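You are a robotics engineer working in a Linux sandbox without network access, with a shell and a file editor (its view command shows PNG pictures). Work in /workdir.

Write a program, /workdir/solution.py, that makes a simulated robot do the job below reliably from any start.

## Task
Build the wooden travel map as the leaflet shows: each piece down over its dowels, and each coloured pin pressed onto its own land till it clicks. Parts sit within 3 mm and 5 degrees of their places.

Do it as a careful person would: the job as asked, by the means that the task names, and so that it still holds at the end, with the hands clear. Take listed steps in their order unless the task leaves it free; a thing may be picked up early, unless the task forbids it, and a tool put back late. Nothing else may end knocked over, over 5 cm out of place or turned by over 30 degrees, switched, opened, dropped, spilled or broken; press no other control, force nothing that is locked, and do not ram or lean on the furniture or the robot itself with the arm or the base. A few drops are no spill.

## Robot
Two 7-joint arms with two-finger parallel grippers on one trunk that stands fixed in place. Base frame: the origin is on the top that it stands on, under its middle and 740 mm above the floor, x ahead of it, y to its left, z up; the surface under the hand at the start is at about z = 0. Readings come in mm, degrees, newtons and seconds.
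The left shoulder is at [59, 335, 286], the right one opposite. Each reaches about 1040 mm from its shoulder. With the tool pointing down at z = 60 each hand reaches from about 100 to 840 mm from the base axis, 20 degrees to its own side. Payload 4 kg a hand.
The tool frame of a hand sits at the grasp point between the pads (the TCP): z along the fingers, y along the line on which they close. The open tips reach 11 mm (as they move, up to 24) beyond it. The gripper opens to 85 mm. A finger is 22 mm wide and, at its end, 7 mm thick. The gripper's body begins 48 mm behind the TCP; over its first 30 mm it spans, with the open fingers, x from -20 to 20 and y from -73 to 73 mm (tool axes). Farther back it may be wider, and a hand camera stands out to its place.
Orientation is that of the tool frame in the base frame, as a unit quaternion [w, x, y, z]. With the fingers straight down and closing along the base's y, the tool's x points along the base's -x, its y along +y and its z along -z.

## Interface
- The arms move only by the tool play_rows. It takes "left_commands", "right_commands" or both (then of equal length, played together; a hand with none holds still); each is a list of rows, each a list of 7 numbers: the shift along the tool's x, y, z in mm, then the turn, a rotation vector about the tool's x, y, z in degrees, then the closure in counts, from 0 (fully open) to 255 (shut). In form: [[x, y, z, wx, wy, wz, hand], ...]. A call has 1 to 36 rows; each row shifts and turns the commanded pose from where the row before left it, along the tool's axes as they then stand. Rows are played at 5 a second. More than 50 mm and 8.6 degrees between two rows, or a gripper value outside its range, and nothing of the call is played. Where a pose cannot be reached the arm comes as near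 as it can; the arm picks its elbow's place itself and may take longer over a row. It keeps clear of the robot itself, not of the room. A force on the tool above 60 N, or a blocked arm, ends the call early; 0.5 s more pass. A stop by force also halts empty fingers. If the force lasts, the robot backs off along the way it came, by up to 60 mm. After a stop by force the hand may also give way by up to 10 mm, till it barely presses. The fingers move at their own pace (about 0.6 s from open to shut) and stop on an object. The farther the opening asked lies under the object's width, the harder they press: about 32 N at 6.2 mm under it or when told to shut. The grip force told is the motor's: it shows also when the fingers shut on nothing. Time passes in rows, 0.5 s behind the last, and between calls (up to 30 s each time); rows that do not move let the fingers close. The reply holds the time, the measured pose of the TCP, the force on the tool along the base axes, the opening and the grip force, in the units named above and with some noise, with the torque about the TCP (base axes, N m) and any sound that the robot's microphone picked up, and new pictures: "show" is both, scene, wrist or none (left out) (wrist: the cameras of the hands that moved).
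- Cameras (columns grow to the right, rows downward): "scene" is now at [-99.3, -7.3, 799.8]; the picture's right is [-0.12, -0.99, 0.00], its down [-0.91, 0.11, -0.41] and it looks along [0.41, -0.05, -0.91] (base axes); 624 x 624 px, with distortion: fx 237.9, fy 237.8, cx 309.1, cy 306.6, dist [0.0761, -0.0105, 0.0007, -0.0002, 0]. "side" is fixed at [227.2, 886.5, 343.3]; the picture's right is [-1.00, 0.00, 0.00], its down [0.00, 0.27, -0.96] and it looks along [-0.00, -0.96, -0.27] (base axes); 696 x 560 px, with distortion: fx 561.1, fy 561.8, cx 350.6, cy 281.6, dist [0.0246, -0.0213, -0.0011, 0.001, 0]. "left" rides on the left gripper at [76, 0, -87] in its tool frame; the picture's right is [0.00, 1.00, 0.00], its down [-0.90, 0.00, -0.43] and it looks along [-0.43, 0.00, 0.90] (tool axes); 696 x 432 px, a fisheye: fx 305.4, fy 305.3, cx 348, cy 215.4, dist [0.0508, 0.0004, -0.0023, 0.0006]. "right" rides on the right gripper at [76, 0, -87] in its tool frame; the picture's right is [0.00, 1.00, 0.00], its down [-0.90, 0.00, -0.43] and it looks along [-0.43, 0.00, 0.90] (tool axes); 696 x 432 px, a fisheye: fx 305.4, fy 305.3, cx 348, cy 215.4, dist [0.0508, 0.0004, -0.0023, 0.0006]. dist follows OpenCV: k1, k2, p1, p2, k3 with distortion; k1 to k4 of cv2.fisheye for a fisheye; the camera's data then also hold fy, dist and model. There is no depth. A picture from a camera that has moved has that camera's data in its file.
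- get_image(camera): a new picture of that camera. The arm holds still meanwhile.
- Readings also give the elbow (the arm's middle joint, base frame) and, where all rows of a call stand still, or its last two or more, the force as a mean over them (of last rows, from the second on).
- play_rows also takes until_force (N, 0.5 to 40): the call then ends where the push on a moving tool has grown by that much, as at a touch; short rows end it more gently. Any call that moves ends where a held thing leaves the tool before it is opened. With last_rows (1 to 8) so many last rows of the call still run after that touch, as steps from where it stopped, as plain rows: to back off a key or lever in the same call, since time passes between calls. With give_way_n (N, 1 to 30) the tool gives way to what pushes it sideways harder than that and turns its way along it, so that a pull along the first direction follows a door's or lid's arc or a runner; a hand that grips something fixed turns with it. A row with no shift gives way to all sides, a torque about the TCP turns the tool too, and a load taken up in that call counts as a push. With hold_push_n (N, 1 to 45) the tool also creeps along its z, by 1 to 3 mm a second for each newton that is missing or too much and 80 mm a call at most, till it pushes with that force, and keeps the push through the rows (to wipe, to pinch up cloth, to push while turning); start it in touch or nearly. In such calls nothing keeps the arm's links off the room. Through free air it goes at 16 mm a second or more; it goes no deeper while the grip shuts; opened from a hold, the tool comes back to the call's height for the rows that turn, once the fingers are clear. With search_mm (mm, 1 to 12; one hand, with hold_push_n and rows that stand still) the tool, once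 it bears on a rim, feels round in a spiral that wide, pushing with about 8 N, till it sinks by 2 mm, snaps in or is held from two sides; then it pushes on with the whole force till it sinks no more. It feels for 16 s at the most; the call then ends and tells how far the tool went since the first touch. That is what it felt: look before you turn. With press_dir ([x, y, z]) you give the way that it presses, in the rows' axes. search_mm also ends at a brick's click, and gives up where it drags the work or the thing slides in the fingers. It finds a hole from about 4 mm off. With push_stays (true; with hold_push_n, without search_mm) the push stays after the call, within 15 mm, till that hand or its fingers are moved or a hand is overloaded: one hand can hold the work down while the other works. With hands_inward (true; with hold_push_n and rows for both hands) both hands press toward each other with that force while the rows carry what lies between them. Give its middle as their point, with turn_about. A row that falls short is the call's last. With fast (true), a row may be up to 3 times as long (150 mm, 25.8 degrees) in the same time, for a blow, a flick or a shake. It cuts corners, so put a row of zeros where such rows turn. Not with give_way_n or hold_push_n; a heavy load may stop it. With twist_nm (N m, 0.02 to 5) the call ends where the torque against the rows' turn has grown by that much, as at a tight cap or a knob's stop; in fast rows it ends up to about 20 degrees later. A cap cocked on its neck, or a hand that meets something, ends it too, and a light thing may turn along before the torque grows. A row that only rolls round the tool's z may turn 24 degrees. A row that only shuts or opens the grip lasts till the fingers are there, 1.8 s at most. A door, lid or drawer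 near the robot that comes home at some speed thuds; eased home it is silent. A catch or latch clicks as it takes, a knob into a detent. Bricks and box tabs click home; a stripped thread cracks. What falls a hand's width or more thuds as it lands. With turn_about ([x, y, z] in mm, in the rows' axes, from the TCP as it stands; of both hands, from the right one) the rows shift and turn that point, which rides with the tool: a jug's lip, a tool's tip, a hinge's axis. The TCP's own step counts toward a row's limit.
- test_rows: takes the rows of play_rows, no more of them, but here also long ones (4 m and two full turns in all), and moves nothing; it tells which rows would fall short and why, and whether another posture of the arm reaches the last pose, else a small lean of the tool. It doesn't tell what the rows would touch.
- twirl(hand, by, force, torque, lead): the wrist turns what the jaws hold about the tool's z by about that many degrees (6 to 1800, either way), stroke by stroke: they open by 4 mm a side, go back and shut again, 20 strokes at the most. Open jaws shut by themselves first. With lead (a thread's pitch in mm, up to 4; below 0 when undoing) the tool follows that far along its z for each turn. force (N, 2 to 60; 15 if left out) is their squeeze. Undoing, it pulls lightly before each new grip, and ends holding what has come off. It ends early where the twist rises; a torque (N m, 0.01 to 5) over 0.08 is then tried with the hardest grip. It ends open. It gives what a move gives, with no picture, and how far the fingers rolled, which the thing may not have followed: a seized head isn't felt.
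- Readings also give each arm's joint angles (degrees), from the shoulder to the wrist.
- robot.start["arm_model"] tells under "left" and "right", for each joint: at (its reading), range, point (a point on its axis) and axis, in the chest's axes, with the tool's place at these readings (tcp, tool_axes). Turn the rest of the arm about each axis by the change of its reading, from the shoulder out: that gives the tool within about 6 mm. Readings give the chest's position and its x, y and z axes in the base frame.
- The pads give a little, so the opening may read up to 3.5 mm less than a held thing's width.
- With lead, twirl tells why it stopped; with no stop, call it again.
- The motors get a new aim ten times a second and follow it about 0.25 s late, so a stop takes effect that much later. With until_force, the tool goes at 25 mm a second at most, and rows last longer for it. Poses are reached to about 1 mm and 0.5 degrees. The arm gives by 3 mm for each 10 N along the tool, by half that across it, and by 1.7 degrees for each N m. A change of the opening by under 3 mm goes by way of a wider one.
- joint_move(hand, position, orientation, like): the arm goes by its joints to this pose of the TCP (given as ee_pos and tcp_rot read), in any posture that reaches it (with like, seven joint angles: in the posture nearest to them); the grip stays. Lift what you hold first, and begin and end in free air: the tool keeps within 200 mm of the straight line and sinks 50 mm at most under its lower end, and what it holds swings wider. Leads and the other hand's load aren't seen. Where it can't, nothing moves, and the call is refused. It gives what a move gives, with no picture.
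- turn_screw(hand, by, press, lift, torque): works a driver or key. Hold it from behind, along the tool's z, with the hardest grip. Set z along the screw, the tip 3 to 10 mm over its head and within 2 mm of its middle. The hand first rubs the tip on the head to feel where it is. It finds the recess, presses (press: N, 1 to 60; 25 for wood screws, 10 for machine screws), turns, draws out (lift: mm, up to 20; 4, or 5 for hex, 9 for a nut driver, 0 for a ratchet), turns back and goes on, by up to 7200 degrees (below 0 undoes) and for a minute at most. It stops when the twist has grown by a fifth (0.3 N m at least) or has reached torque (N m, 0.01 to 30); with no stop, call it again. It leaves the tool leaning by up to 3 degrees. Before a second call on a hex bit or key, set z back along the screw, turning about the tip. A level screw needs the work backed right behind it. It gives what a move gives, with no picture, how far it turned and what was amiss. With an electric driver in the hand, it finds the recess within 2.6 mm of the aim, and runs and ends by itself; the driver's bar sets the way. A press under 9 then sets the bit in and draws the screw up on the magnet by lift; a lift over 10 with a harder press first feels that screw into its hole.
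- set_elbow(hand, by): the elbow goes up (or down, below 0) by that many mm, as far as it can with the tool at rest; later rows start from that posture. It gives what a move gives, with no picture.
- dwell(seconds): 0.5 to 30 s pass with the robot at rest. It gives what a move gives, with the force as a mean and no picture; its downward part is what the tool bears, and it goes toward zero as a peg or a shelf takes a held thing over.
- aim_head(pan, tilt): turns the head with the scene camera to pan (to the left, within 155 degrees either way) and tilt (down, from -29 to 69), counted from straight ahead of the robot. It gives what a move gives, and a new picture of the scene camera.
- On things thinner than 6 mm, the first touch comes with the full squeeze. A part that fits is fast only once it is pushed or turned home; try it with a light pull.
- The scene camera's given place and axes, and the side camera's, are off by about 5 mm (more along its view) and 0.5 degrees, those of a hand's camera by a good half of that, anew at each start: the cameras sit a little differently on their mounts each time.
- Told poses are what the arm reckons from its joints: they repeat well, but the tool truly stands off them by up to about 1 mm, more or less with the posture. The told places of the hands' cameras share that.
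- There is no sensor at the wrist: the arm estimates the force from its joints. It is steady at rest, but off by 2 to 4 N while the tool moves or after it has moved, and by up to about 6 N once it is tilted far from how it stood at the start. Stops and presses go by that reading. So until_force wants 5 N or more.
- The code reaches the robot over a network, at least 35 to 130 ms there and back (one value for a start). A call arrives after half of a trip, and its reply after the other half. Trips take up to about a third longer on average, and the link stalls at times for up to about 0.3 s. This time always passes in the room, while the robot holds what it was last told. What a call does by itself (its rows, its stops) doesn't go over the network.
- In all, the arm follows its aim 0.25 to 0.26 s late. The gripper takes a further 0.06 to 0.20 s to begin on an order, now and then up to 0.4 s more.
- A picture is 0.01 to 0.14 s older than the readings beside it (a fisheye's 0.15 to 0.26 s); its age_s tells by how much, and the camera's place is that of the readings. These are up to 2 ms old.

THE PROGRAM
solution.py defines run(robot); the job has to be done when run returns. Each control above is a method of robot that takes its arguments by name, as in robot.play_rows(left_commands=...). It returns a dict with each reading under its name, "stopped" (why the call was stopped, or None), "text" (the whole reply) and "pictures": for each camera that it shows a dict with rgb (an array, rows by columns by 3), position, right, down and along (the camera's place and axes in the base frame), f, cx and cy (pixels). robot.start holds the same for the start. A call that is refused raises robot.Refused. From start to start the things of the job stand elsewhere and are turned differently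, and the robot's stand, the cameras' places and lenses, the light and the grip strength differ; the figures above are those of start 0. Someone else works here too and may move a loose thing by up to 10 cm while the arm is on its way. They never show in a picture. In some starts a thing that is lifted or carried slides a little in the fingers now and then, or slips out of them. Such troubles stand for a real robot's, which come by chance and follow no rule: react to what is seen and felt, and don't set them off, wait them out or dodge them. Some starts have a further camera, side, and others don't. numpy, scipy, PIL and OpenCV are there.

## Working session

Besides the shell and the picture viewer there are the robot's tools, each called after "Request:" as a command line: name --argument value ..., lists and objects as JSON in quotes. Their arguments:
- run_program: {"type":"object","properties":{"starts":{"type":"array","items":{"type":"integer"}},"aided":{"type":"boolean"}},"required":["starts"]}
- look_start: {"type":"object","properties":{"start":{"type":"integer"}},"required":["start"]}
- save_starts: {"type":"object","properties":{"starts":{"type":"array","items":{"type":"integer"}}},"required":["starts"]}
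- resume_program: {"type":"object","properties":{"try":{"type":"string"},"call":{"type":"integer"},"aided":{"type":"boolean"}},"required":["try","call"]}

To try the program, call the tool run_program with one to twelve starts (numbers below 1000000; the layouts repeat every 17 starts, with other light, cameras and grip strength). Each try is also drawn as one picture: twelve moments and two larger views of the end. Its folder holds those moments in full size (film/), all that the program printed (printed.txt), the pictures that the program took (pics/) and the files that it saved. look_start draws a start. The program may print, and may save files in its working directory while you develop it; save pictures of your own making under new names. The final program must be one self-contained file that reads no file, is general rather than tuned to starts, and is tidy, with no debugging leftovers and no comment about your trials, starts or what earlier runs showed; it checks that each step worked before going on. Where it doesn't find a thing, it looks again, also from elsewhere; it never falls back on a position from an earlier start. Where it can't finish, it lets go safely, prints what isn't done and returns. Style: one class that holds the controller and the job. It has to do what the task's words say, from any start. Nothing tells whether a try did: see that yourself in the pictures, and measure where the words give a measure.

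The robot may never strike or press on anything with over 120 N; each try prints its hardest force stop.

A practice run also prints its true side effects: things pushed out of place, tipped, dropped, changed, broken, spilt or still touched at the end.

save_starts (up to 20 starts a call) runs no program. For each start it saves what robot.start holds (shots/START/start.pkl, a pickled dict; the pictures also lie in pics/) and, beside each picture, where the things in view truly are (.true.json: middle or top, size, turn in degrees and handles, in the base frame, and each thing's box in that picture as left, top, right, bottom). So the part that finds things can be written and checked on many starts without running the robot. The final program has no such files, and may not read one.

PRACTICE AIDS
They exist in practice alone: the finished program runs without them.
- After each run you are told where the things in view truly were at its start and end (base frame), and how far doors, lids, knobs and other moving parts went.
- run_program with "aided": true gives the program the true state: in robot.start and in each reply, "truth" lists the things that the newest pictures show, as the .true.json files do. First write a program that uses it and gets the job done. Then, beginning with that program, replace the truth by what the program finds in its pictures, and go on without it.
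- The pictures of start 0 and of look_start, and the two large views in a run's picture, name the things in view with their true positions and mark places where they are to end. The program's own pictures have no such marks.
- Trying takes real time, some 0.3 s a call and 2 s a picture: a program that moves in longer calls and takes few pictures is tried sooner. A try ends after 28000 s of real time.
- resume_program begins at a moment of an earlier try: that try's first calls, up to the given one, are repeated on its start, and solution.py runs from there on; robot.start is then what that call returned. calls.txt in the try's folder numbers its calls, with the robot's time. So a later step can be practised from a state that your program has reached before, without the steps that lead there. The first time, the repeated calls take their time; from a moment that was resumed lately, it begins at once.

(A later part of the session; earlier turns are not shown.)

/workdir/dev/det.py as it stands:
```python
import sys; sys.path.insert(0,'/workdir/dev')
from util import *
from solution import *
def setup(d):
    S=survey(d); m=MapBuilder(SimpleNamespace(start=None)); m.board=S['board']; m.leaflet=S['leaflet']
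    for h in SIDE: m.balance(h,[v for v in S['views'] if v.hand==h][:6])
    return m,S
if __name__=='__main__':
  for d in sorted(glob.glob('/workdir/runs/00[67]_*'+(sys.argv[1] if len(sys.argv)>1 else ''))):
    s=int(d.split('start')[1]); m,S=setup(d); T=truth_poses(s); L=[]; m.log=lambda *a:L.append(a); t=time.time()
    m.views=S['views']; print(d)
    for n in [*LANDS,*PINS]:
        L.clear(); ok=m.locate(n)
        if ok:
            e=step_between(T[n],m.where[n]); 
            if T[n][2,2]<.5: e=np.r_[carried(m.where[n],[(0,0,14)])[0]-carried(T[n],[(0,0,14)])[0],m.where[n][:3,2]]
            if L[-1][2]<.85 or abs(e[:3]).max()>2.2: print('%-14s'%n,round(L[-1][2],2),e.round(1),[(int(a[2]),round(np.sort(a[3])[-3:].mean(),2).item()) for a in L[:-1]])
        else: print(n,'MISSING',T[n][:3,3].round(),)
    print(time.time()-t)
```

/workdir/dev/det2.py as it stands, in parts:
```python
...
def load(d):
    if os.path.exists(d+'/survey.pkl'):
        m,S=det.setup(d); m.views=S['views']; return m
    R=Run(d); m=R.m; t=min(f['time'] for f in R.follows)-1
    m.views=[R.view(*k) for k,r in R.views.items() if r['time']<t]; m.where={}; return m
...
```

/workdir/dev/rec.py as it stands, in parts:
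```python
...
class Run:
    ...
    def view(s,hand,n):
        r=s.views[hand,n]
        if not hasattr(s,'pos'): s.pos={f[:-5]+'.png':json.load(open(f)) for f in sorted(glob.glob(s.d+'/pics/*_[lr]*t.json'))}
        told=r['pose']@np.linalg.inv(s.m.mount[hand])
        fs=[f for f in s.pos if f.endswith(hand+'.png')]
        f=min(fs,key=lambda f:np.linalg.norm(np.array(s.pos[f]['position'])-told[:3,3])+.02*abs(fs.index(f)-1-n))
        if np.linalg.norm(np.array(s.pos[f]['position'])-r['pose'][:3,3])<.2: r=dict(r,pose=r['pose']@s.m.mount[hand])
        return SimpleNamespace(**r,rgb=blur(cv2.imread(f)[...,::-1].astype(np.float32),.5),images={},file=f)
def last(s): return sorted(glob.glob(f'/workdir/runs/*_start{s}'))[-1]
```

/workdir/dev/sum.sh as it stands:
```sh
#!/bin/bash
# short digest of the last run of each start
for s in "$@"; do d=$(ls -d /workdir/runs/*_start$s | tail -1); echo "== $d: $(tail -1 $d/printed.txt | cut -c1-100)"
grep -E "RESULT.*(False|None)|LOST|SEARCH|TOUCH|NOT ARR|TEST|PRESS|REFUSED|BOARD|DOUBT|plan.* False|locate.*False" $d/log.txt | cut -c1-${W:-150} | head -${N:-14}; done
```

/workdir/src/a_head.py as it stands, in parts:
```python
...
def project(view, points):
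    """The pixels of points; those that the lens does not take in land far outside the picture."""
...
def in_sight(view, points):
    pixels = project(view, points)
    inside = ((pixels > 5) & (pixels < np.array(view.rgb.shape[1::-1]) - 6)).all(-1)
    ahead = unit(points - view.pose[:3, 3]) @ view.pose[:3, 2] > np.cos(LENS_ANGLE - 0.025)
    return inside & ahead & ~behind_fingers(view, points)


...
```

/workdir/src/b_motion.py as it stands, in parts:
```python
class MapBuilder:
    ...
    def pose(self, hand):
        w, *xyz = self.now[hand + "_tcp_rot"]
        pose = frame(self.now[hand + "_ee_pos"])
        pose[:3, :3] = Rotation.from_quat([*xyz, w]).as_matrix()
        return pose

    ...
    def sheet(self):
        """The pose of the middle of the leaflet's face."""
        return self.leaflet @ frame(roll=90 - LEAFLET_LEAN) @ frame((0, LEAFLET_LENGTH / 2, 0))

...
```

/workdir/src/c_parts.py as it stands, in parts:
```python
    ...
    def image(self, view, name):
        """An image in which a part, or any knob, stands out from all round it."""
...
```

```bash
cd /workdir; for p in "39 green" "40 red" "62 green" "35 yellow"; do set -- $p; echo "== $p"; grep -v "  try" runs/017_start$1/log.txt | grep -B11 "RESULT $2 True" | tail -12 | cut -c1-160; done
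```

```text
== 39 green
 1607 follow green 0.98 [-2.02 -0.38  0.93 -0.29  2.85 -0.  ] 1.0
 1610 align [ 0.28 -0.26 -0.16 -0.01  0.16  0.01]
 1612 grip green 18.4 [ 0.1   0.06 -0.11  0.28  0.17 -0.16]
 1619 follow green 0.97 [ 4.44 -0.43 -0.57 -0.38 -6.87 -0.  ] 0.98
 1619 follow Africa 0.97 [-0.33  0.99  0.79 -0.03  0.02  0.24] 0.65
 1619 seat green [-0.   -0.    0.79] [ -8.95  -1.24 -33.52   0.3    7.21  -0.02]
 1621 align [-0.52 -0.2  -0.22  0.39 -0.17 -0.07]
 1624 lower 8.0 True False [0.1 0.2 1.7] [ 0.5 -0.6]
 1628 SEARCH [-0.08 -2.76 -0.7 ] True
 1631 follow green 0.77 [-0.67  2.1  -0.44 -0.24  0.01  0.  ] 0.81
 1631 follow green 0.77 [-0.66  2.13 -0.45 -0.23  0.01  0.  ] 0.81
 1631 RESULT green True 1631.0
== 40 red
  510 plan red left 5.18 True 33.99 [248.97 300.98  25.21 224.66 -53.03   0.  ] [415.77 191.06  69.01  77.55  30.17  -0.  ]
  521 follow red 0.96 [-0.89  1.53 -0.43  0.89  1.58 -0.  ] 0.94
  524 align [ 0.25 -0.65  0.4   0.07  0.19  0.08]
  526 grip red 18.9 [ 0.37 -0.58  0.4   0.07  0.19  0.08]
  537 follow red 0.94 [ 0.15 -0.49 -0.64  0.69 -0.21 -0.  ] 0.99
  537 follow North America 0.95 [-0.4  -2.24  0.67  0.06 -0.06  0.4 ] 0.72
  537 seat red [0.   0.   0.67] [  0.39  -1.5  -34.09  -0.55  -0.26  -0.  ]
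  538 align [-0.26  0.37 -0.41 -0.1  -0.31 -0.02]
  540 lower 4.67 True False [ 0.5 -1.3  3.8] [0.6 0.5]
  546 SEARCH [-1.24 -0.6  -4.33] True
  549 follow red 1.0 [ 1.67 -0.92 -0.27 -0.13 -0.19 -0.  ] 0.99
  549 RESULT red True 548.8
== 62 green
  936 plan green right 7.58 True 33.99 [237.12 -42.66  28.26   1.76 -32.99   0.  ] [471.09 144.9   62.95 -52.82  50.06   0.31]
  949 follow green 0.99 [ 0.48 -1.53  0.29 -0.84 -2.54 -0.  ] 0.99
  952 align [0.48 0.01 0.35 0.12 0.18 0.02]
  953 grip green 18.7 [ 0.45  0.01  0.49 -0.07  0.18  0.19]
  960 follow green 0.96 [ 3.02 -0.5  -0.72  0.18 -5.35  0.  ] 0.98
  960 follow Africa 0.67 [ 0.1  -3.09 -0.02 -0.   -0.    0.15] 0.28
  960 follow Africa 0.67 [ 0.1  -3.09 -0.02 -0.   -0.    0.15] 0.28
  960 seat green [0. 0. 0.] [ -7.17   0.38 -33.76  -0.17   5.44   0.01]
  962 align [ 0.04 -0.27  0.64 -0.05  0.   -0.16]
  965 lower -1.17 False True [0.3 1.1 9.3] [0.8 0.8]
  969 follow green 0.82 [-0.42 -1.69 -0.01 -0.3   0.22 -0.  ] 0.86
  969 RESULT green True 969.4
== 35 yellow
  738 plan yellow right 2.52 True 33.99 [264.96 118.94  29.18 -22.18 -32.63   0.  ] [390.53  47.78  66.12 -50.23  30.    -0.06]
  744 follow yellow 0.81 [-2.51 -0.86  1.02 -1.29  4.75  0.  ] 0.99
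  748 align [ 0.67 -0.37  0.8  -0.17  0.06  0.19]
  749 grip yellow 18.4 [ 1.58  0.17  1.12 -0.28  0.08  0.23]
  756 follow yellow 0.98 [ 0.05 -0.36 -0.42  0.55 -0.17 -0.  ] 0.99
  756 follow South America 1.0 [-1.31 -0.47  0.26 -0.01  0.   -0.14] 0.83
  756 seat yellow [-0.   -0.    0.26] [  1.31  -0.73 -34.64  -0.45   0.28   0.  ]
  760 align [-0.46 -1.14  1.54  0.5  -0.21  0.01]
  764 lower 4.39 True True [-0.4  2.2  1.1] [0.5 0. ]
  765 lower 4.39 True True [0.  2.2 0.8] [ 0.1 -0.1]
  768 follow yellow 1.0 [-1.47 -0.95  0.57  0.07  0.29 -0.  ] 0.98
  768 RESULT yellow True 768.3
```

```bash
cd /workdir; N=40 W=110 dev/sum.sh 39; N=16 W=110 dev/sum.sh 34 40 62 54 35
```

```text
== /workdir/runs/017_start39: The map is built.
  162 LOST North America None [454.4 207.7  94.4]
  162 RESULT North America False 161.8
  290 SEARCH [-3.44 -2.4   2.17] False
  309 LOST Asia None [552.4 467.3  94.9]
  309 RESULT Asia False 309.4
  353 LOST Asia None [512.9 129.8  95.8]
  353 RESULT Asia False 352.9
  403 LOST Asia stopped in row 7 (left hand): the held thing left the tool; the commanded pose is now the meas
  403 NOT ARRIVED Asia stopped in row 7 (left hand): the held thing left the tool; the commanded pose is now t
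  403 RESULT Asia False 403.1
  516 LOST South America None [475.1  31.5  94.7]
  516 RESULT South America False 516.1
  772 BOARD [435.51  96.23  15.12] 5
  786 RESULT South America False 785.5
  875 locate white 0.5 False
  986 locate white 0.5 False
 1043 BOARD [435.35  96.19  15.12] 5
 1099 LOST Australia None [ 440.  -197.1   95.1]
 1099 RESULT Australia False 1098.8
 1186 SEARCH [-0.37 -3.57  3.44] False
 1211 SEARCH [ 2.   -2.06  2.12] False
 1226 RESULT white False 1225.9
 1290 LOST white None [291.6 177.1 105.2]
 1290 RESULT white False 1289.7
 1308 plan white right 10.73 False 35.48 [287.41  93.63  26.37 -20.     0.     0.  ] [ 397.4  -170.56   25.11 
 1405 RESULT red False 1405.2
 1432 BOARD [436.22  89.89  15.12] 9
 1511 LOST yellow None [244.1 -41.2 105.1]
 1511 RESULT yellow False 1511.3
 1585 LOST green None [389.1 115.8 104.8]
 1585 RESULT green False 1584.7
 1628 SEARCH [-0.08 -2.76 -0.7 ] True
 1651 LOST blue None [370.5 101.5 106.6]
 1651 RESULT blue False 1651.1
 1720 LOST orange None [408.    6.9 105.7]
 1720 RESULT orange False 1719.7
 1766 RESULT orange False 1766.1
 1778 locate compass rose 0.5 False
 1778 locate white 0.5 False
 1778 DOUBT compass rose
== /workdir/runs/017_start34: The map is built.
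  259 SEARCH [-4.31  2.89 -1.71] False
  262 RESULT Asia False 262.4
  360 RESULT South America False 360.0
  386 BOARD [419.15 -13.27  14.56] 5
  434 LOST South America None [ 396.8 -124.1   94.5]
  434 RESULT South America False 434.4
  529 LOST compass rose None [ 530.4 -181.5   94.7]
  529 RESULT compass rose False 528.7
  594 LOST white None [320.8 182.8 105. ]
  594 RESULT white False 594.5
  658 LOST red None [395.6 129.9 106.1]
  658 RESULT red False 658.0
  729 LOST yellow None [ 342.2 -120.4  105.6]
  729 RESULT yellow False 729.4
  880 LOST purple None [ 340.3 -170.3  106.9]
  880 RESULT purple False 880.5
== /workdir/runs/017_start40: The map is built.
  153 LOST North America None [327.9 105.3  94.3]
  153 RESULT North America False 152.7
  415 LOST white None [391.5  81.2 105.5]
  415 RESULT white False 414.7
  494 LOST red None [158.7 211.4 104.4]
  494 RESULT red False 494.5
  546 SEARCH [-1.24 -0.6  -4.33] True
  572 LOST yellow None [309.8 106.3 106. ]
  572 RESULT yellow False 572.4
  612 plan yellow left 8.36 False 43.78 [329.79  99.72  50.39  60.     0.     0.  ] [ 434.52 -199.77   25.1   
  710 LOST green None [244.9  62.8 106.3]
  710 RESULT green False 710.4
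  729 plan green right 11.98 False 44.5 [241.02 148.56  26.78  10.     0.     0.  ] [ 487.17 -186.01   25.1   
  784 TOUCH green stopped in row 4 (right hand): the force on the tool changed by as much as was asked; the co
  784 RESULT green False 783.7
  832 RESULT blue False 832.1
== /workdir/runs/017_start62: The map is built.
  143 LOST North America None [401.2  12.7  93.7]
  143 RESULT North America False 142.9
  266 RESULT Asia False 266.0
  294 BOARD [451.94 130.74  15.5 ] 3
  349 LOST Africa None [376.8 338.9  95.7]
  349 RESULT Africa False 349.2
  481 LOST compass rose None [534.  -71.4  95.7]
  481 RESULT compass rose False 481.3
  560 LOST white None [317.9 132.  105.5]
  560 RESULT white False 560.5
  593 TOUCH white stopped in row 4 (left hand): the force on the tool changed by as much as was asked; the com
  606 LOST white stopped in row 6 (left hand): the held thing left the tool; the commanded pose is now the mea
  606 NOT ARRIVED white stopped in row 6 (left hand): the held thing left the tool; the commanded pose is now 
  606 RESULT white False 605.5
  622 plan white left 11.36 False 33.98 [448.99  79.37  46.53  79.97   2.86  -9.94] [181.25 -49.4   30.77  91.
  718 LOST red None [407.7  29.2 106.5]
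== /workdir/runs/017_start54: The map is built.
  251 RESULT Asia False 250.6
  280 BOARD [418.66 -27.58  14.96] 3
  469 LOST white None [320.4   0.5 104.6]
  469 RESULT white False 469.0
  543 LOST red None [292.  -15.6 105.8]
  543 RESULT red False 542.8
  557 plan red left 9.15 False 44.01 [182.83 -36.55  26.73 190.     0.     0.  ] [ 194.22 -142.24   25.1    -6
  664 LOST yellow None [ 328.6 -221.6  105.5]
  664 RESULT yellow False 663.9
  786 LOST orange None [ 389.6 -114.4  104.5]
  786 RESULT orange False 786.0
  801 plan orange left 9.61 False 24.99 [400.47 -89.4   47.35  62.45 -17.03   0.  ] [459.9  220.66  31.25  98.
  874 SEARCH [-3.02 -1.58 -0.86] True
  918 DOUBT yellow
  940 BOARD [418.35 -27.09  14.96] 15
== /workdir/runs/017_start35: The map is built.
  221 SEARCH [-0.81 -0.62 11.02] False
  248 RESULT Asia False 248.2
  322 LOST Africa None [343.4 123.1  96.7]
  322 RESULT Africa False 322.4
  395 RESULT South America False 395.3
  424 BOARD [426.02  -4.87  15.09] 5
  461 LOST South America None [371.6 -43.2  96.1]
  461 RESULT South America False 460.9
  646 LOST red None [516.9  87.1 105.5]
  646 RESULT red False 646.4
  718 LOST yellow None [286.4 103.5 105.8]
  718 RESULT yellow False 718.4
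  787 LOST green None [346.3  53.6 106.1]
  787 RESULT green False 787.0
  802 plan green right 11.58 False 43.77 [340.17 -20.48  44.31 -50.   -20.    -0.  ] [160.22  49.52  28.44 -45
  893 LOST blue stopped in row 8 (left hand): the held thing left the tool; the commanded pose is now the meas
```

```bash
cd /workdir; python3 - <<'E'
import json,glob
d=json.load(open(glob.glob('shots/3/pics/*scene.true.json')[0]))
d=d if isinstance(d,list) else d.get('things',d)
for t in d:
    if 'pin' in t['name'] or 'asia' in t['name']: print(t)
E
ls runs/017_start35 runs/017_start35/film; ls runs/017_start35/pics | tail -4; grep -v "  try" runs/017_start39/log.txt | awk '$1>=1160 && $1<=1230 || $1>=1715' | cut -c1-150
```

```text
{'name': 'asia piece', 'centre': [535.0, 310.0, 15.0], 'size': [145.0, 107.0, 29.0], 'yaw': 72.0, 'tilt': 0, 'foot_top_z': [0.0, 29.0], 'box': [195, 275, 237, 297]}
{'name': 'red map pin', 'centre': [133.0, -120.0, 14.0], 'size': [19.0, 19.0, 28.0], 'yaw': 125.0, 'tilt': 0, 'foot_top_z': [0.0, 28.0], 'box': [336, 374, 342, 382]}
{'name': 'yellow map pin', 'centre': [307.0, -347.0, 14.0], 'size': [19.0, 19.0, 28.0], 'yaw': -83.0, 'tilt': 0, 'foot_top_z': [0.0, 28.0], 'box': [392, 322, 399, 329]}
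{'name': 'white map pin', 'centre': [263.0, -5.0, 20.0], 'size': [19.0, 19.0, 28.0], 'yaw': 9.0, 'tilt': 0, 'foot_top_z': [6.0, 34.0], 'box': [298, 337, 303, 345]}
{'name': 'blue map pin', 'centre': [153.0, 103.0, 14.0], 'size': [19.0, 19.0, 28.0], 'yaw': 170.0, 'tilt': 0, 'foot_top_z': [0.0, 28.0], 'box': [265, 372, 271, 380]}
{'name': 'green map pin', 'centre': [294.0, 207.0, 14.0], 'size': [19.0, 19.0, 28.0], 'yaw': 50.0, 'tilt': 0, 'foot_top_z': [0.0, 28.0], 'box': [236, 335, 242, 341]}
{'name': 'orange map pin', 'centre': [168.0, -47.0, 14.0], 'size': [19.0, 19.0, 28.0], 'yaw': 44.0, 'tilt': 0, 'foot_top_z': [0.0, 28.0], 'box': [312, 365, 318, 372]}
{'name': 'purple map pin', 'centre': [318.0, -300.0, 14.0], 'size': [19.0, 19.0, 28.0], 'yaw': -32.0, 'tilt': 0, 'foot_top_z': [0.0, 28.0], 'box': [378, 319, 385, 326]}
runs/017_start35:
calls.txt
film
film.png
log.txt
pics
printed.txt
record.pkl
solution.py

runs/017_start35/film:
00_0s.png
01_32s.png
02_71s.png
03_126s.png
04_190s.png
05_275s.png
06_382s.png
07_537s.png
08_708s.png
09_872s.png
10_1026s.png
11_1174s.png
600_right.json
600_right.png
602_right.json
602_right.png
 1163 follow compass rose 0.92 [-0.   -0.53 -0.18 -1.42  0.01  0.03] 0.72
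 1163 board 80 81 [435.33  96.01  14.74]
 1163 seat compass rose [-0.    0.    0.01] [ -0.28   2.01 -46.2    1.31  -0.17  -0.22]
 1166 align [-0.16  0.08  0.14  0.04  0.05 -0.37]
 1168 lower 3.94 True False [ 0.6 -0.4  0.2] [-0.2 -0.3]
 1186 SEARCH [-0.37 -3.57  3.44] False
 1189 follow compass rose 0.88 [ 0.13  0.93 -0.58 -1.23 -2.55  0.97] 0.75
 1189 board 22 78 [435.6   96.24  14.82]
 1189 board 74 75 [436.08  92.46  14.85]
 1189 seat compass rose [-0.    0.    0.11] [  1.44  -2.26 -45.04   1.18   2.69   0.19]
 1191 align [-0.2  -0.02  0.01 -0.08  0.12  0.32]
 1194 lower 3.22 True False [ 0.9 -1.8  1.5] [-0.1  0.7]
 1211 SEARCH [ 2.   -2.06  2.12] False
 1215 follow compass rose 0.88 [ 2.93  0.32  0.3  -0.08  0.07  0.64] 0.9
 1215 RESULT compass rose True 1214.6
 1215 plan white left 5.21 True 33.99 [242.26 153.    24.39  94.38 -53.21   0.  ] [511.8  167.82  70.48  89.74  30.03   0.06]
 1226 follow white 0.24 [-4.46 -2.52 -0.01 -1.19  1.03 -0.  ] 0.76
 1226 follow white 0.01 [ 4.45  1.52  0.18 -1.07  3.07  0.04] 0.68
 1226 RESULT white False 1225.9
 1716 DROP orange [407.83   6.26 106.04]
 1720 LOST orange None [408.    6.9 105.7]
 1720 RESULT orange False 1719.7
 1734 locate orange 0.97 [404.45   5.01  14.54]
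 1734 plan orange left 0.0 True 33.98 [404.45   5.01  48.14  49.7    0.     0.  ] [500.75 -13.13  69.73  49.55   0.06   0.01]
 1746 follow orange 0.86 [ 0.62  1.38  0.39 -0.   -0.01  0.  ] 0.54
 1749 align [ 0.15  0.31  0.98 -0.2   0.16  0.1 ]
 1751 grip orange 18.7 [ 0.21  0.38  1.08 -0.2   0.16  0.1 ]
 1754 follow orange 0.89 [-0.74  0.33 -0.51  1.26  0.11 -0.  ] 0.86
 1754 follow Asia 0.85 [-0.92 -0.64  0.84 -0.04 -0.04 -0.45] 0.66
 1754 seat orange [-0.   -0.    0.84] [ -0.57  -0.37 -35.05  -1.3   -0.06  -0.  ]
 1759 align [-0.82  0.25 -0.57  0.08 -0.04 -0.11]
 1762 lower -1.65 False True [-2.4  2.6 12.4] [0.3 0. ]
 1766 follow orange 0.58 [-0.71 -1.41  0.19 -0.04  0.16 -0.  ] 0.57
 1766 follow orange 0.59 [-0.73 -1.42  0.17 -0.04  0.17 -0.  ] 0.57
 1766 RESULT orange False 1766.1
 1778 locate Australia 0.73 [404.43 -71.8   16.98]
 1778 locate compass rose 0.5 False
 1778 locate white 0.5 False
 1778 locate red 0.82 [455.43 208.94  34.06]
 1778 locate yellow 0.76 [385.21 143.4   36.13]
 1778 locate green 0.98 [432.36  59.52  36.06]
 1778 locate blue 0.97 [500.51  66.92  37.42]
 1778 locate orange 0.5 [505.38 -16.64  49.89]
 1778 DOUBT compass rose
 1808 locate compass rose 0.87 [353.63 223.1   16.21]
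 1808 DOUBT white
 1829 locate white 0.5 False
 1829 DOUBT orange
 1854 locate orange 0.5 False
 1854 BOARD [437.53  90.06  15.12] 12
 1871 locate Greenland 0.51 [519.74 138.61  -1.88]
 1892 locate Greenland 0.5 False
 1953 locate Greenland 0.95 [511.79 148.89  16.14]
 1953 locate Asia 0.77 [499.76 -13.27  16.17]
 1953 locate purple 1.0 [134.22   0.44  -1.46]
 1974 locate Greenland 0.96 [511.52 148.4   15.88]
 1990 locate Asia 0.84 [499.25 -13.84  16.41]
 1990 plan purple left 0.23 True 33.98 [134.88  -0.29  32.16 131.91 -10.     0.  ] [404.7  -73.35  69.86 129.6  -10.     0.06]
 2003 follow purple 0.99 [-0.3   2.06 -0.63  0.   -0.   -0.  ] 0.82
 2007 align [ 0.13  0.23  0.04  0.07  0.02 -0.  ]
 2008 grip purple 18.7 [ 0.04  0.16 -0.05  0.13 -0.13 -0.01]
 2014 follow purple 0.94 [ 0.13  0.6   0.14  1.17 -0.66  0.  ] 0.85
 2014 follow Australia 0.92 [-0.79  0.84  0.34 -0.   -0.02  0.84] 0.56
 2014 seat purple [0.   0.   0.34] [ -0.11  -1.   -34.77  -1.29   0.66   0.01]
 2016 align [ 0.3  -0.08 -0.08  0.16  0.24 -0.01]
 2019 lower -2.43 False True [-0.8  3.  11.9] [ 0.2 -1.1]
 2023 follow purple 0.95 [ 0.34 -1.54 -0.77  0.39  0.48  0.  ] 0.84
 2023 RESULT purple True 2022.9
 2036 locate compass rose 0.5 False
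 2036 locate white 0.5 False
 2036 locate red 0.92 [455.1  208.99  37.32]
 2036 locate yellow 0.84 [385.6  143.4   35.92]
 2036 locate green 0.95 [432.16  59.86  37.15]
 2036 locate blue 0.9 [500.93  67.22  36.56]
 2036 locate orange 0.58 [509.79 -36.2   -3.65]
 2036 locate purple 0.76 [404.89 -73.54  34.45]
 2036 DOUBT compass rose
 2075 locate compass rose 0.59 [358.87 221.58   5.14]
 2101 locate compass rose 0.88 [353.69 223.16  16.47]
 2101 DOUBT white
 2121 locate white 0.55 [480.02 285.    19.69]
 2144 locate white 0.51 [249.61 254.69   8.84]
 2144 DOUBT orange
 2166 locate orange 0.54 [491.46  -4.42   2.21]
 2185 locate orange 0.5 False
 2185 BOARD [437.67  89.75  15.12] 13
 2202 locate Greenland 0.5 False
 2255 locate Greenland 0.95 [511.94 149.31  15.7 ]
 2255 locate Asia 0.79 [499.68 -13.12  15.23]
 2277 locate Greenland 0.95 [511.49 148.31  15.86]
 2293 locate Asia 0.8 [499.43 -13.88  15.68]
 2304 locate compass rose 0.77 [352.68 222.8   15.43]
 2304 locate white 0.95 [511.26 148.19  35.3 ]
 2304 locate red 0.78 [453.84 208.5   36.07]
 2304 locate yellow 0.83 [383.81 142.3   34.5 ]
 2304 locate green 0.95 [430.91  58.52  35.87]
 2304 locate blue 0.92 [499.56  66.18  37.23]
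 2304 locate orange 0.91 [498.44 -13.77  34.62]
 2304 locate purple 0.53 [397.57 -84.91  13.11]
 2304 DOUBT purple
 2323 locate purple 0.93 [403.91 -73.94  35.73]
 2323 BOARD [435.99  89.45  15.12] 15
```

```bash
cd /workdir/dev; cat > tmp1.py <<'E'
from rec import *
R=Run(last(39)); m=R.m
print(m.cast,m.table_hue)
tiles=[]
for k,r in sorted(R.views.items(),key=lambda kv:kv[1]['time']):
    if 2024<=r['time']<=2037 or 2294<=r['time']<=2305 or 1160<r['time']<1190:
        v=R.view(*k); im=v.rgb.clip(0,255).astype(np.uint8).copy(); cv2.putText(im,'%d %s'%(r['time'],k[0]),(4,26),0,.9,(255,0,0),2); tiles.append(cv2.resize(im,None,fx=.75,fy=.75,interpolation=cv2.INTER_AREA))
print(len(tiles)); sheet(tiles[:9],3)
E
python3 tmp1.py
```

```text
{'left': array([ 0.05, -0.1 ]), 'right': array([ 0.07, -0.11])} {'left': array([-0.15, -0.09]), 'right': array([-0.15, -0.1 ])}
10
```

View /workdir/tmp/m.png

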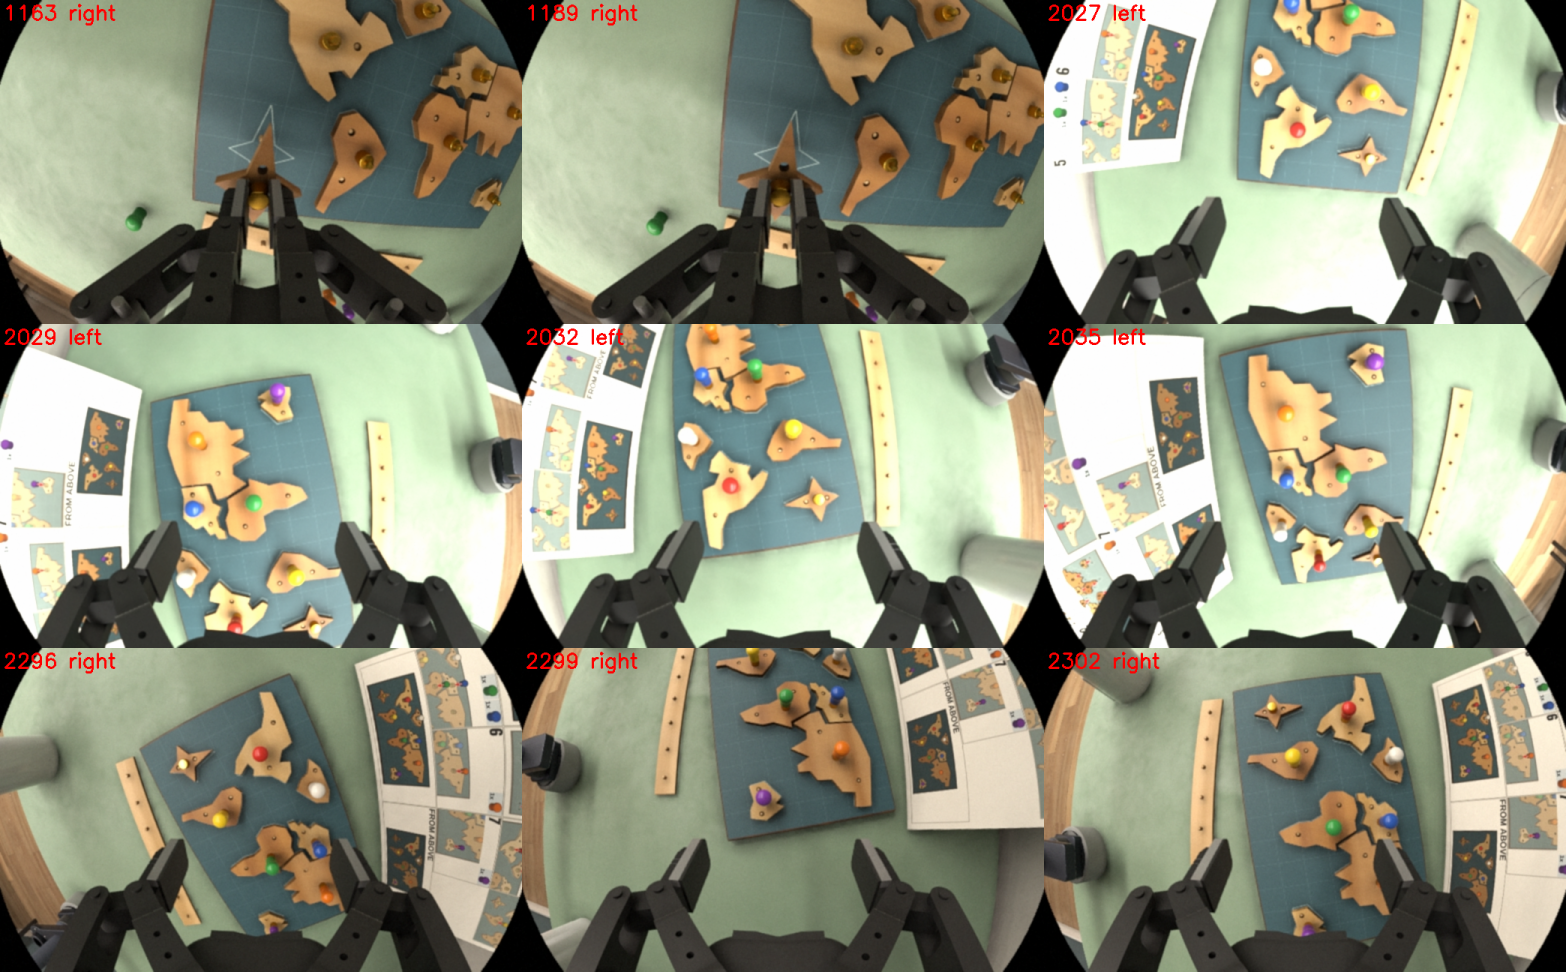

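```bash
cd /workdir; cat > dev/expo.py <<'E'
import glob,cv2,numpy as np,sys
for d in sys.argv[1:]:
    out=[]
    for h in ('left','right'):
        fs=sorted(glob.glob(d+f'/pics/*_{h}.png'))[:14]
        if not fs: continue
        ims=[cv2.imread(f)[:250,100:600] for f in fs]
        g=[np.median(i[...,1]) for i in ims]; s=[(i.max(-1)>=253).mean() for i in ims]
        out.append('%s g %3d-%3d sat %.2f max %.2f'%(h[0],min(g),max(g),np.mean(s),max(s)))
    print(d.split('/')[-1].ljust(12),' | '.join(out))
E
python3 dev/expo.py runs/01[457]_* runs/011_*; grep -v "  try" runs/017_start39/log.txt | grep white | cut -c1-150
```

```text
014_start18  l g  98-173 sat 0.01 max 0.05 | r g 110-177 sat 0.02 max 0.07
014_start19  l g  77-142 sat 0.00 max 0.00 | r g  65-114 sat 0.00 max 0.00
014_start24  l g  74-129 sat 0.00 max 0.00 | r g  77-139 sat 0.00 max 0.00
014_start29  l g  65-117 sat 0.00 max 0.00 | r g  67-121 sat 0.00 max 0.00
014_start30  l g 125-200 sat 0.05 max 0.20 | r g  90-144 sat 0.00 max 0.00
014_start31  l g  84-142 sat 0.00 max 0.00 | r g  72-119 sat 0.00 max 0.00
015_start25  l g  79-139 sat 0.00 max 0.00 | r g  73-124 sat 0.00 max 0.00
015_start32  l g  74-126 sat 0.00 max 0.00 | r g  75-130 sat 0.00 max 0.00
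015_start33  l g  81-155 sat 0.00 max 0.00 | r g  82-146 sat 0.00 max 0.00
015_start37  l g  75-137 sat 0.00 max 0.00 | r g  81-131 sat 0.00 max 0.00
015_start43  l g  96-162 sat 0.00 max 0.00 | r g  93-155 sat 0.00 max 0.00
015_start45  l g  88-146 sat 0.00 max 0.00 | r g  69-140 sat 0.00 max 0.00
017_start34  l g  74-137 sat 0.00 max 0.00 | r g  78-127 sat 0.00 max 0.00
017_start35  l g  67-126 sat 0.00 max 0.00 | r g  68-113 sat 0.00 max 0.00
017_start39  l g 138-248 sat 0.20 max 0.49 | r g  95-170 sat 0.01 max 0.07
017_start40  l g  70-132 sat 0.00 max 0.00 | r g  77-120 sat 0.00 max 0.00
017_start54  l g  75-140 sat 0.00 max 0.00 | r g  72-131 sat 0.00 max 0.00
017_start62  l g  78-139 sat 0.00 max 0.00 | r g  67-125 sat 0.00 max 0.00
011_start21  l g  71-148 sat 0.00 max 0.00 | r g  77-126 sat 0.00 max 0.00
011_start23  l g  97-187 sat 0.01 max 0.07 | r g  98-149 sat 0.00 max 0.00
011_start27  l g  69-139 sat 0.00 max 0.00 | r g  71-132 sat 0.00 max 0.00
  122 locate white 0.95 [154.64 193.13   1.13]
  606 locate white 0.51 [237.36 233.04   1.49]
  713 locate white 0.54 [239.79 185.27   4.56]
  875 locate white 0.5 False
  986 locate white 0.5 False
 1215 plan white left 5.21 True 33.99 [242.26 153.    24.39  94.38 -53.21   0.  ] [511.8  167.82  70.48  89.74  30.03   0.06]
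 1226 follow white 0.24 [-4.46 -2.52 -0.01 -1.19  1.03 -0.  ] 0.76
 1226 follow white 0.01 [ 4.45  1.52  0.18 -1.07  3.07  0.04] 0.68
 1226 RESULT white False 1225.9
 1247 locate white 0.52 [238.36 232.83   2.43]
 1270 locate white 0.96 [154.45 192.65  -0.08]
 1270 plan white right 0.06 True 33.99 [ 154.45  192.65   33.52 -140.57    0.      0.  ] [ 510.91  151.08   69.22 -140.3    -0.07    0.05]
 1278 follow white 0.86 [ 0.19 -0.14  0.73 -0.   -0.   -0.  ] 1.0
 1283 grip white 18.7 [-0.04  0.31  0.45 -0.14 -0.29 -0.06]
 1287 DROP white [291.31 176.72 106.27]
 1290 LOST white None [291.6 177.1 105.2]
 1290 RESULT white False 1289.7
 1308 locate white 0.94 [284.28  80.86   8.19]
 1308 plan white right 10.73 False 35.48 [287.41  93.63  26.37 -20.     0.     0.  ] [ 397.4  -170.56   25.11  -14.22    0.01   -0.04]
 1330 follow white 0.95 [-0.43 -0.09  0.19 -2.47 -3.87 -0.  ] 0.96
 1335 grip white 29.2 [ 0.65 -0.31 -0.22  0.22  0.03 -0.05]
 1341 follow white 0.81 [ 1.53 -1.78 -0.43  3.    8.56 -0.01] 1.0
 1350 RESULT white True 1349.9
 1350 plan white left 4.39 True 33.99 [ 408.49 -158.54   27.21   63.21   32.88    0.  ] [503.3  137.54  66.08  59.68 -49.95   0.04]
 1362 follow white 0.96 [ 1.38  1.52  1.73 -0.4  -3.94 -0.  ] 0.78
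 1367 grip white 18.7 [-0.31 -0.6   1.07 -0.07  0.13  0.07]
 1373 follow white 0.88 [-0.93  0.1   0.01 -1.26  1.92 -0.  ] 0.85
 1373 seat white [ 0.   0.  -0.6] [  2.12  -1.65 -34.25   1.2   -2.3    0.02]
 1381 follow white 0.89 [0.05 0.25 0.74 0.04 0.04 0.  ] 0.89
 1381 RESULT white True 1381.4
 1432 locate white 0.87 [511.02 148.39  36.16]
 1778 locate white 0.5 False
 1808 DOUBT white
 1829 locate white 0.5 False
 2036 locate white 0.5 False
 2101 DOUBT white
 2121 locate white 0.55 [480.02 285.    19.69]
 2144 locate white 0.51 [249.61 254.69   8.84]
 2304 locate white 0.95 [511.26 148.19  35.3 ]
```

Request:
save_starts --starts '[100,101,102,103,104,105,106,107,108,109,110,111,112,113,114,115,116,117,118,119]'

```text
shots/100: start.pkl, pics/000_scene.true.json, pics/000_right.true.json, pics/000_left.true.json, pics/000_side.true.json
shots/101: start.pkl, pics/000_scene.true.json, pics/000_right.true.json, pics/000_left.true.json, pics/000_side.true.json
shots/102: start.pkl, pics/000_scene.true.json, pics/000_right.true.json, pics/000_left.true.json, pics/000_side.true.json
shots/103: start.pkl, pics/000_scene.true.json, pics/000_right.true.json, pics/000_left.true.json, pics/000_side.true.json
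shots/104: start.pkl, pics/000_scene.true.json, pics/000_right.true.json, pics/000_left.true.json, pics/000_side.true.json
shots/105: start.pkl, pics/000_scene.true.json, pics/000_right.true.json, pics/000_left.true.json, pics/000_side.true.json
shots/106: start.pkl, pics/000_scene.true.json, pics/000_right.true.json, pics/000_left.true.json, pics/000_side.true.json
shots/107: start.pkl, pics/000_scene.true.json, pics/000_right.true.json, pics/000_left.true.json, pics/000_side.true.json
shots/108: start.pkl, pics/000_scene.true.json, pics/000_right.true.json, pics/000_left.true.json, pics/000_side.true.json
shots/109: start.pkl, pics/000_scene.true.json, pics/000_right.true.json, pics/000_left.true.json, pics/000_side.true.json
shots/110: start.pkl, pics/000_scene.true.json, pics/000_right.true.json, pics/000_left.true.json, pics/000_side.true.json
shots/111: start.pkl, pics/000_scene.true.json, pics/000_right.true.json, pics/000_left.true.json, pics/000_side.true.json
shots/112: start.pkl, pics/000_scene.true.json, pics/000_right.true.json, pics/000_left.true.json, pics/000_side.true.json
shots/113: start.pkl, pics/000_scene.true.json, pics/000_right.true.json, pics/000_left.true.json, pics/000_side.true.json
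shots/114: start.pkl, pics/000_scene.true.json, pics/000_right.true.json, pics/000_left.true.json, pics/000_side.true.json
shots/115: start.pkl, pics/000_scene.true.json, pics/000_right.true.json, pics/000_left.true.json, pics/000_side.true.json
shots/116: start.pkl, pics/000_scene.true.json, pics/000_right.true.json, pics/000_left.true.json, pics/000_side.true.json
shots/117: start.pkl, pics/000_scene.true.json, pics/000_right.true.json, pics/000_left.true.json, pics/000_side.true.json
shots/118: start.pkl, pics/000_scene.true.json, pics/000_right.true.json, pics/000_left.true.json, pics/000_side.true.json
shots/119: start.pkl, pics/000_scene.true.json, pics/000_right.true.json, pics/000_left.true.json, pics/000_side.true.json
```

```bash
cd /workdir; python3 dev/expo.py shots/1[01][0-9] shots/? shots/1? | cut -c1-90
```

```text
100          l g 148-148 sat 0.00 max 0.00 | r g 116-116 sat 0.00 max 0.00
101          l g 103-103 sat 0.00 max 0.00 | r g  89- 89 sat 0.00 max 0.00
102          l g 110-110 sat 0.00 max 0.00 | r g 147-147 sat 0.02 max 0.02
103          l g  81- 81 sat 0.00 max 0.00 | r g  91- 91 sat 0.00 max 0.00
104          l g 148-148 sat 0.00 max 0.00 | r g 121-121 sat 0.00 max 0.00
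105          l g 119-119 sat 0.00 max 0.00 | r g 125-125 sat 0.00 max 0.00
106          l g 117-117 sat 0.00 max 0.00 | r g 115-115 sat 0.00 max 0.00
107          l g 111-111 sat 0.00 max 0.00 | r g 101-101 sat 0.00 max 0.00
108          l g 129-129 sat 0.00 max 0.00 | r g 101-101 sat 0.00 max 0.00
109          l g 133-133 sat 0.00 max 0.00 | r g 123-123 sat 0.00 max 0.00
110          l g 125-125 sat 0.00 max 0.00 | r g  92- 92 sat 0.00 max 0.00
111          l g 131-131 sat 0.00 max 0.00 | r g 119-119 sat 0.00 max 0.00
112          l g 129-129 sat 0.00 max 0.00 | r g 104-104 sat 0.00 max 0.00
113          l g 136-136 sat 0.00 max 0.00 | r g 122-122 sat 0.00 max 0.00
114          l g 105-105 sat 0.00 max 0.00 | r g  87- 87 sat 0.00 max 0.00
115          l g 129-129 sat 0.00 max 0.00 | r g  99- 99 sat 0.00 max 0.00
116          l g  96- 96 sat 0.00 max 0.00 | r g  94- 94 sat 0.00 max 0.00
117          l g 125-125 sat 0.00 max 0.00 | r g 107-107 sat 0.00 max 0.00
118          l g 124-124 sat 0.00 max 0.00 | r g 110-110 sat 0.00 max 0.00
119          l g 131-131 sat 0.00 max 0.00 | r g  95- 95 sat 0.00 max 0.00
0            l g 139-139 sat 0.00 max 0.00 | r g 100-100 sat 0.00 max 0.00
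1            l g 106-106 sat 0.00 max 0.00 | r g  99- 99 sat 0.00 max 0.00
2            l g 104-104 sat 0.00 max 0.00 | r g 104-104 sat 0.00 max 0.00
3            l g  94- 94 sat 0.00 max 0.00 | r g 100-100 sat 0.00 max 0.00
4            l g 132-132 sat 0.00 max 0.00 | r g 111-111 sat 0.00 max 0.00
5            l g 111-111 sat 0.00 max 0.00 | r g 100-100 sat 0.00 max 0.00
6            l g 112-112 sat 0.00 max 0.00 | r g  91- 91 sat 0.00 max 0.00
7            l g 123-123 sat 0.00 max 0.00 | r g 110-110 sat 0.00 max 0.00
8            l g 132-132 sat 0.00 max 0.00 | r g 121-121 sat 0.00 max 0.00
9            l g 117-117 sat 0.00 max 0.00 | r g  93- 93 sat 0.00 max 0.00
10           l g 122-122 sat 0.00 max 0.00 | r g  94- 94 sat 0.00 max 0.00
11           l g 119-119 sat 0.00 max 0.00 | r g  99- 99 sat 0.00 max 0.00
12           l g  82- 82 sat 0.00 max 0.00 | r g 119-119 sat 0.00 max 0.00
13           l g 115-115 sat 0.00 max 0.00 | r g  90- 90 sat 0.00 max 0.00
14           l g 142-142 sat 0.00 max 0.00 | r g 112-112 sat 0.00 max 0.00
15           l g 117-117 sat 0.00 max 0.00 | r g 105-105 sat 0.00 max 0.00
16           l g 137-137 sat 0.00 max 0.00 | r g  93- 93 sat 0.00 max 0.00
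```

```bash
cd /workdir; python3 - <<'E'
import glob,cv2,numpy as np,json
for s in (39,30,23,18,35):
    d=sorted(glob.glob(f'runs/*_start{s}'))[-1] if s!=23 else 'runs/011_start23'
    for h in ('left','right'):
        fs=sorted(glob.glob(d+f'/pics/*_{h}.png'))
        print(s,h,[int(np.median(cv2.imread(f)[:250,100:600,1])) for f in fs[:18]])
print(json.load(open(fs[0][:-4]+'.json')))
E
cd dev; cat > tmp1.py <<'E'
from rec import *
tiles=[]
for f in ['/workdir/shots/5/pics/000_left.png','/workdir/shots/107/pics/000_left.png']+sorted(glob.glob('/workdir/runs/017_start39/pics/*_left.png'))[:14:2]:
    tiles.append(cv2.resize(cv2.imread(f)[...,::-1],None,fx=.7,fy=.7,interpolation=cv2.INTER_AREA))
sheet(tiles,3)
E
python3 tmp1.py
```

```text
39 left [248, 180, 161, 138, 168, 163, 152, 232, 224, 226, 164, 162, 222, 238, 254, 182, 158, 166]
39 right [136, 121, 117, 95, 112, 100, 109, 170, 148, 140, 127, 129, 139, 130, 119, 162, 151, 156]
30 left [194, 144, 132, 125, 135, 125, 128, 188, 178, 168, 144, 151, 186, 200, 195, 144, 122, 142]
30 right [112, 114, 95, 103, 100, 103, 90, 144, 128, 130, 102, 119, 127, 119, 122, 130, 82, 100]
23 left [163, 119, 115, 97, 116, 116, 109, 177, 160, 154, 127, 178, 182, 187, 144, 146, 155, 159]
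23 right [126, 101, 104, 100, 98, 100, 112, 137, 139, 149, 111, 130, 121, 122, 127, 105, 108, 137]
18 left [173, 119, 110, 98, 113, 110, 110, 161, 172, 171, 115, 132, 167, 160, 184, 120, 112, 117]
18 right [149, 120, 119, 110, 121, 119, 120, 177, 161, 163, 135, 127, 157, 148, 144, 149, 114, 122]
35 left [103, 85, 81, 67, 77, 72, 73, 110, 116, 126, 87, 80, 121, 125, 124, 75, 74, 74]
35 right [86, 77, 80, 68, 73, 68, 77, 113, 97, 101, 89, 89, 95, 91, 90, 83, 79, 77]
{'position': [410.2, -242.3, 369.6], 'right': [-0.001, 1.0, 0.0002], 'down': [0.9021, 0.0007, 0.4315], 'along': [0.4315, 0.0006, -0.9021], 'f': 305.4, 'cx': 348.0, 'cy': 215.4, 'fy': 305.3, 'dist': [0.0508, 0.0004, -0.0023, 0.0006], 'model': 'fisheye', 'age_s': 0.202}
```

View /workdir/tmp/m.png

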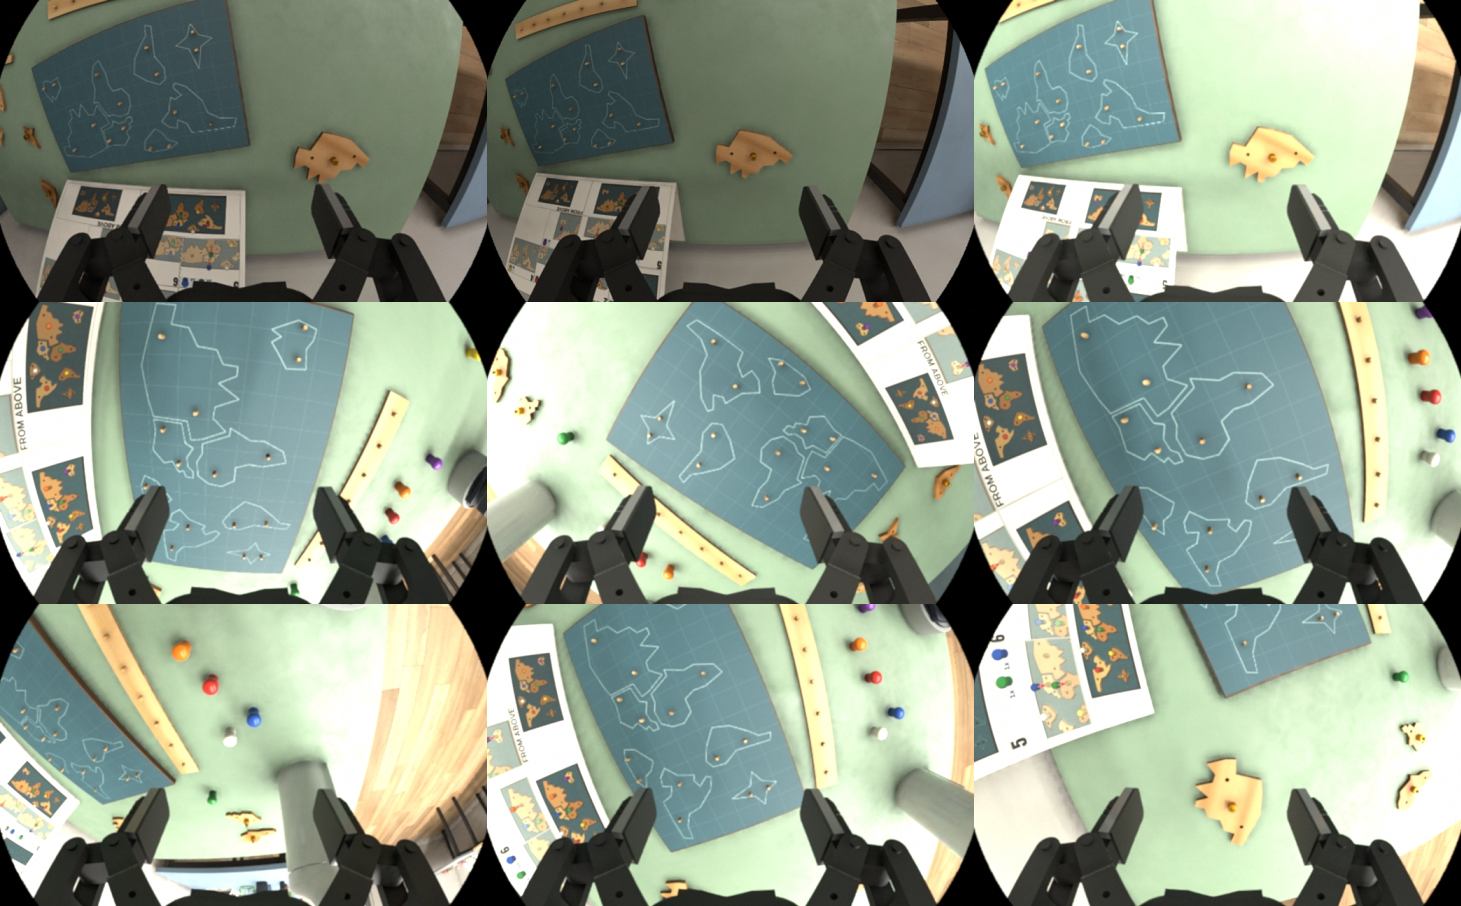

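```bash
cd /workdir/dev; python3 expo.py ../runs/010_start0 | cut -c1-80; python3 - <<'E'
import cv2,numpy as np,glob
for a,b in (('../runs/010_start0','../shots/0'),):
    print([int(np.median(cv2.imread(d+'/pics/000_left.png')[:250,100:600,1])) for d in (a,b)])
E
cat det2.py; cat > tmp1.py <<'E'
from rec import *
R=Run(last(39)); m=R.m
P=np.array([155,193,16.]); tiles=[]
for (h,n),r in sorted(R.views.items(),key=lambda kv:kv[1]['time']):
    if r['time']>1280: break
    v=R.view(h,n)
    d=np.linalg.norm(v.pose[:3,3]-P)
    if not in_sight(v,P[None])[0] or d>340: continue
    u=project(v,P[None])[0]; s=int(305*35/d)
    f=lambda im:cv2.resize(cv2.getRectSubPix(im.astype(np.float32),(2*s,2*s),tuple(map(float,u))),(130,130)).clip(0,255).astype(np.uint8)
    im=np.vstack([f(v.rgb),np.dstack([f(255*m.image(v,'white'))]*3)])
    cv2.putText(im,'%d %s'%(r['time'],h[0]),(4,16),0,.55,(255,0,0),2); tiles.append(im)
print(len(tiles)); sheet(tiles[:36],12)
E
python3 tmp1.py
```

```text
010_start0   l g 139-139 sat 0.00 max 0.00 | r g 100-100 sat 0.00 max 0.00
[139, 139]
import sys; sys.path.insert(0,'/workdir/dev')
from rec import *
import det
def load(d):
    if os.path.exists(d+'/survey.pkl'):
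        m,S=det.setup(d); m.views=S['views']; return m
    R=Run(d); m=R.m; t=min(f['time'] for f in R.follows)-1
    m.views=[R.view(*k) for k,r in R.views.items() if r['time']<t]; m.where={}; return m
if __name__=='__main__':
  for d in sys.argv[1:]:
    s=int(d.split('start')[1]); m=load(d); T=truth_poses(s); L=[]; m.log=lambda *a:L.append(a); t=time.time()
    m.fit_leaflet(); print(d,len(m.views),L[-1][1][[1,5]],L[-1][2],end=' ')
    for n in [*LANDS,*PINS]:
        L.clear(); ok=m.locate(n)
        if ok:
            e=step_between(T[n],m.where[n]); 
            if T[n][2,2]<.5: e=np.r_[carried(m.where[n],[(0,0,14)])[0]-carried(T[n],[(0,0,14)])[0],m.where[n][:3,2]]
            if L[-1][2]<.8 or abs(e[:3]).max()>2.8: print('\n  %-14s'%n,round(L[-1][2],2),e.round(1),[(int(a[2]),round(np.sort(a[3])[-3:].mean(),2).item()) for a in L[:-1]][:4],end='')
        else: print('\n  ',n,'MISSING',T[n][:3,3].round(),end='')
    print('\n  %.0f s'%(time.time()-t))
25
```

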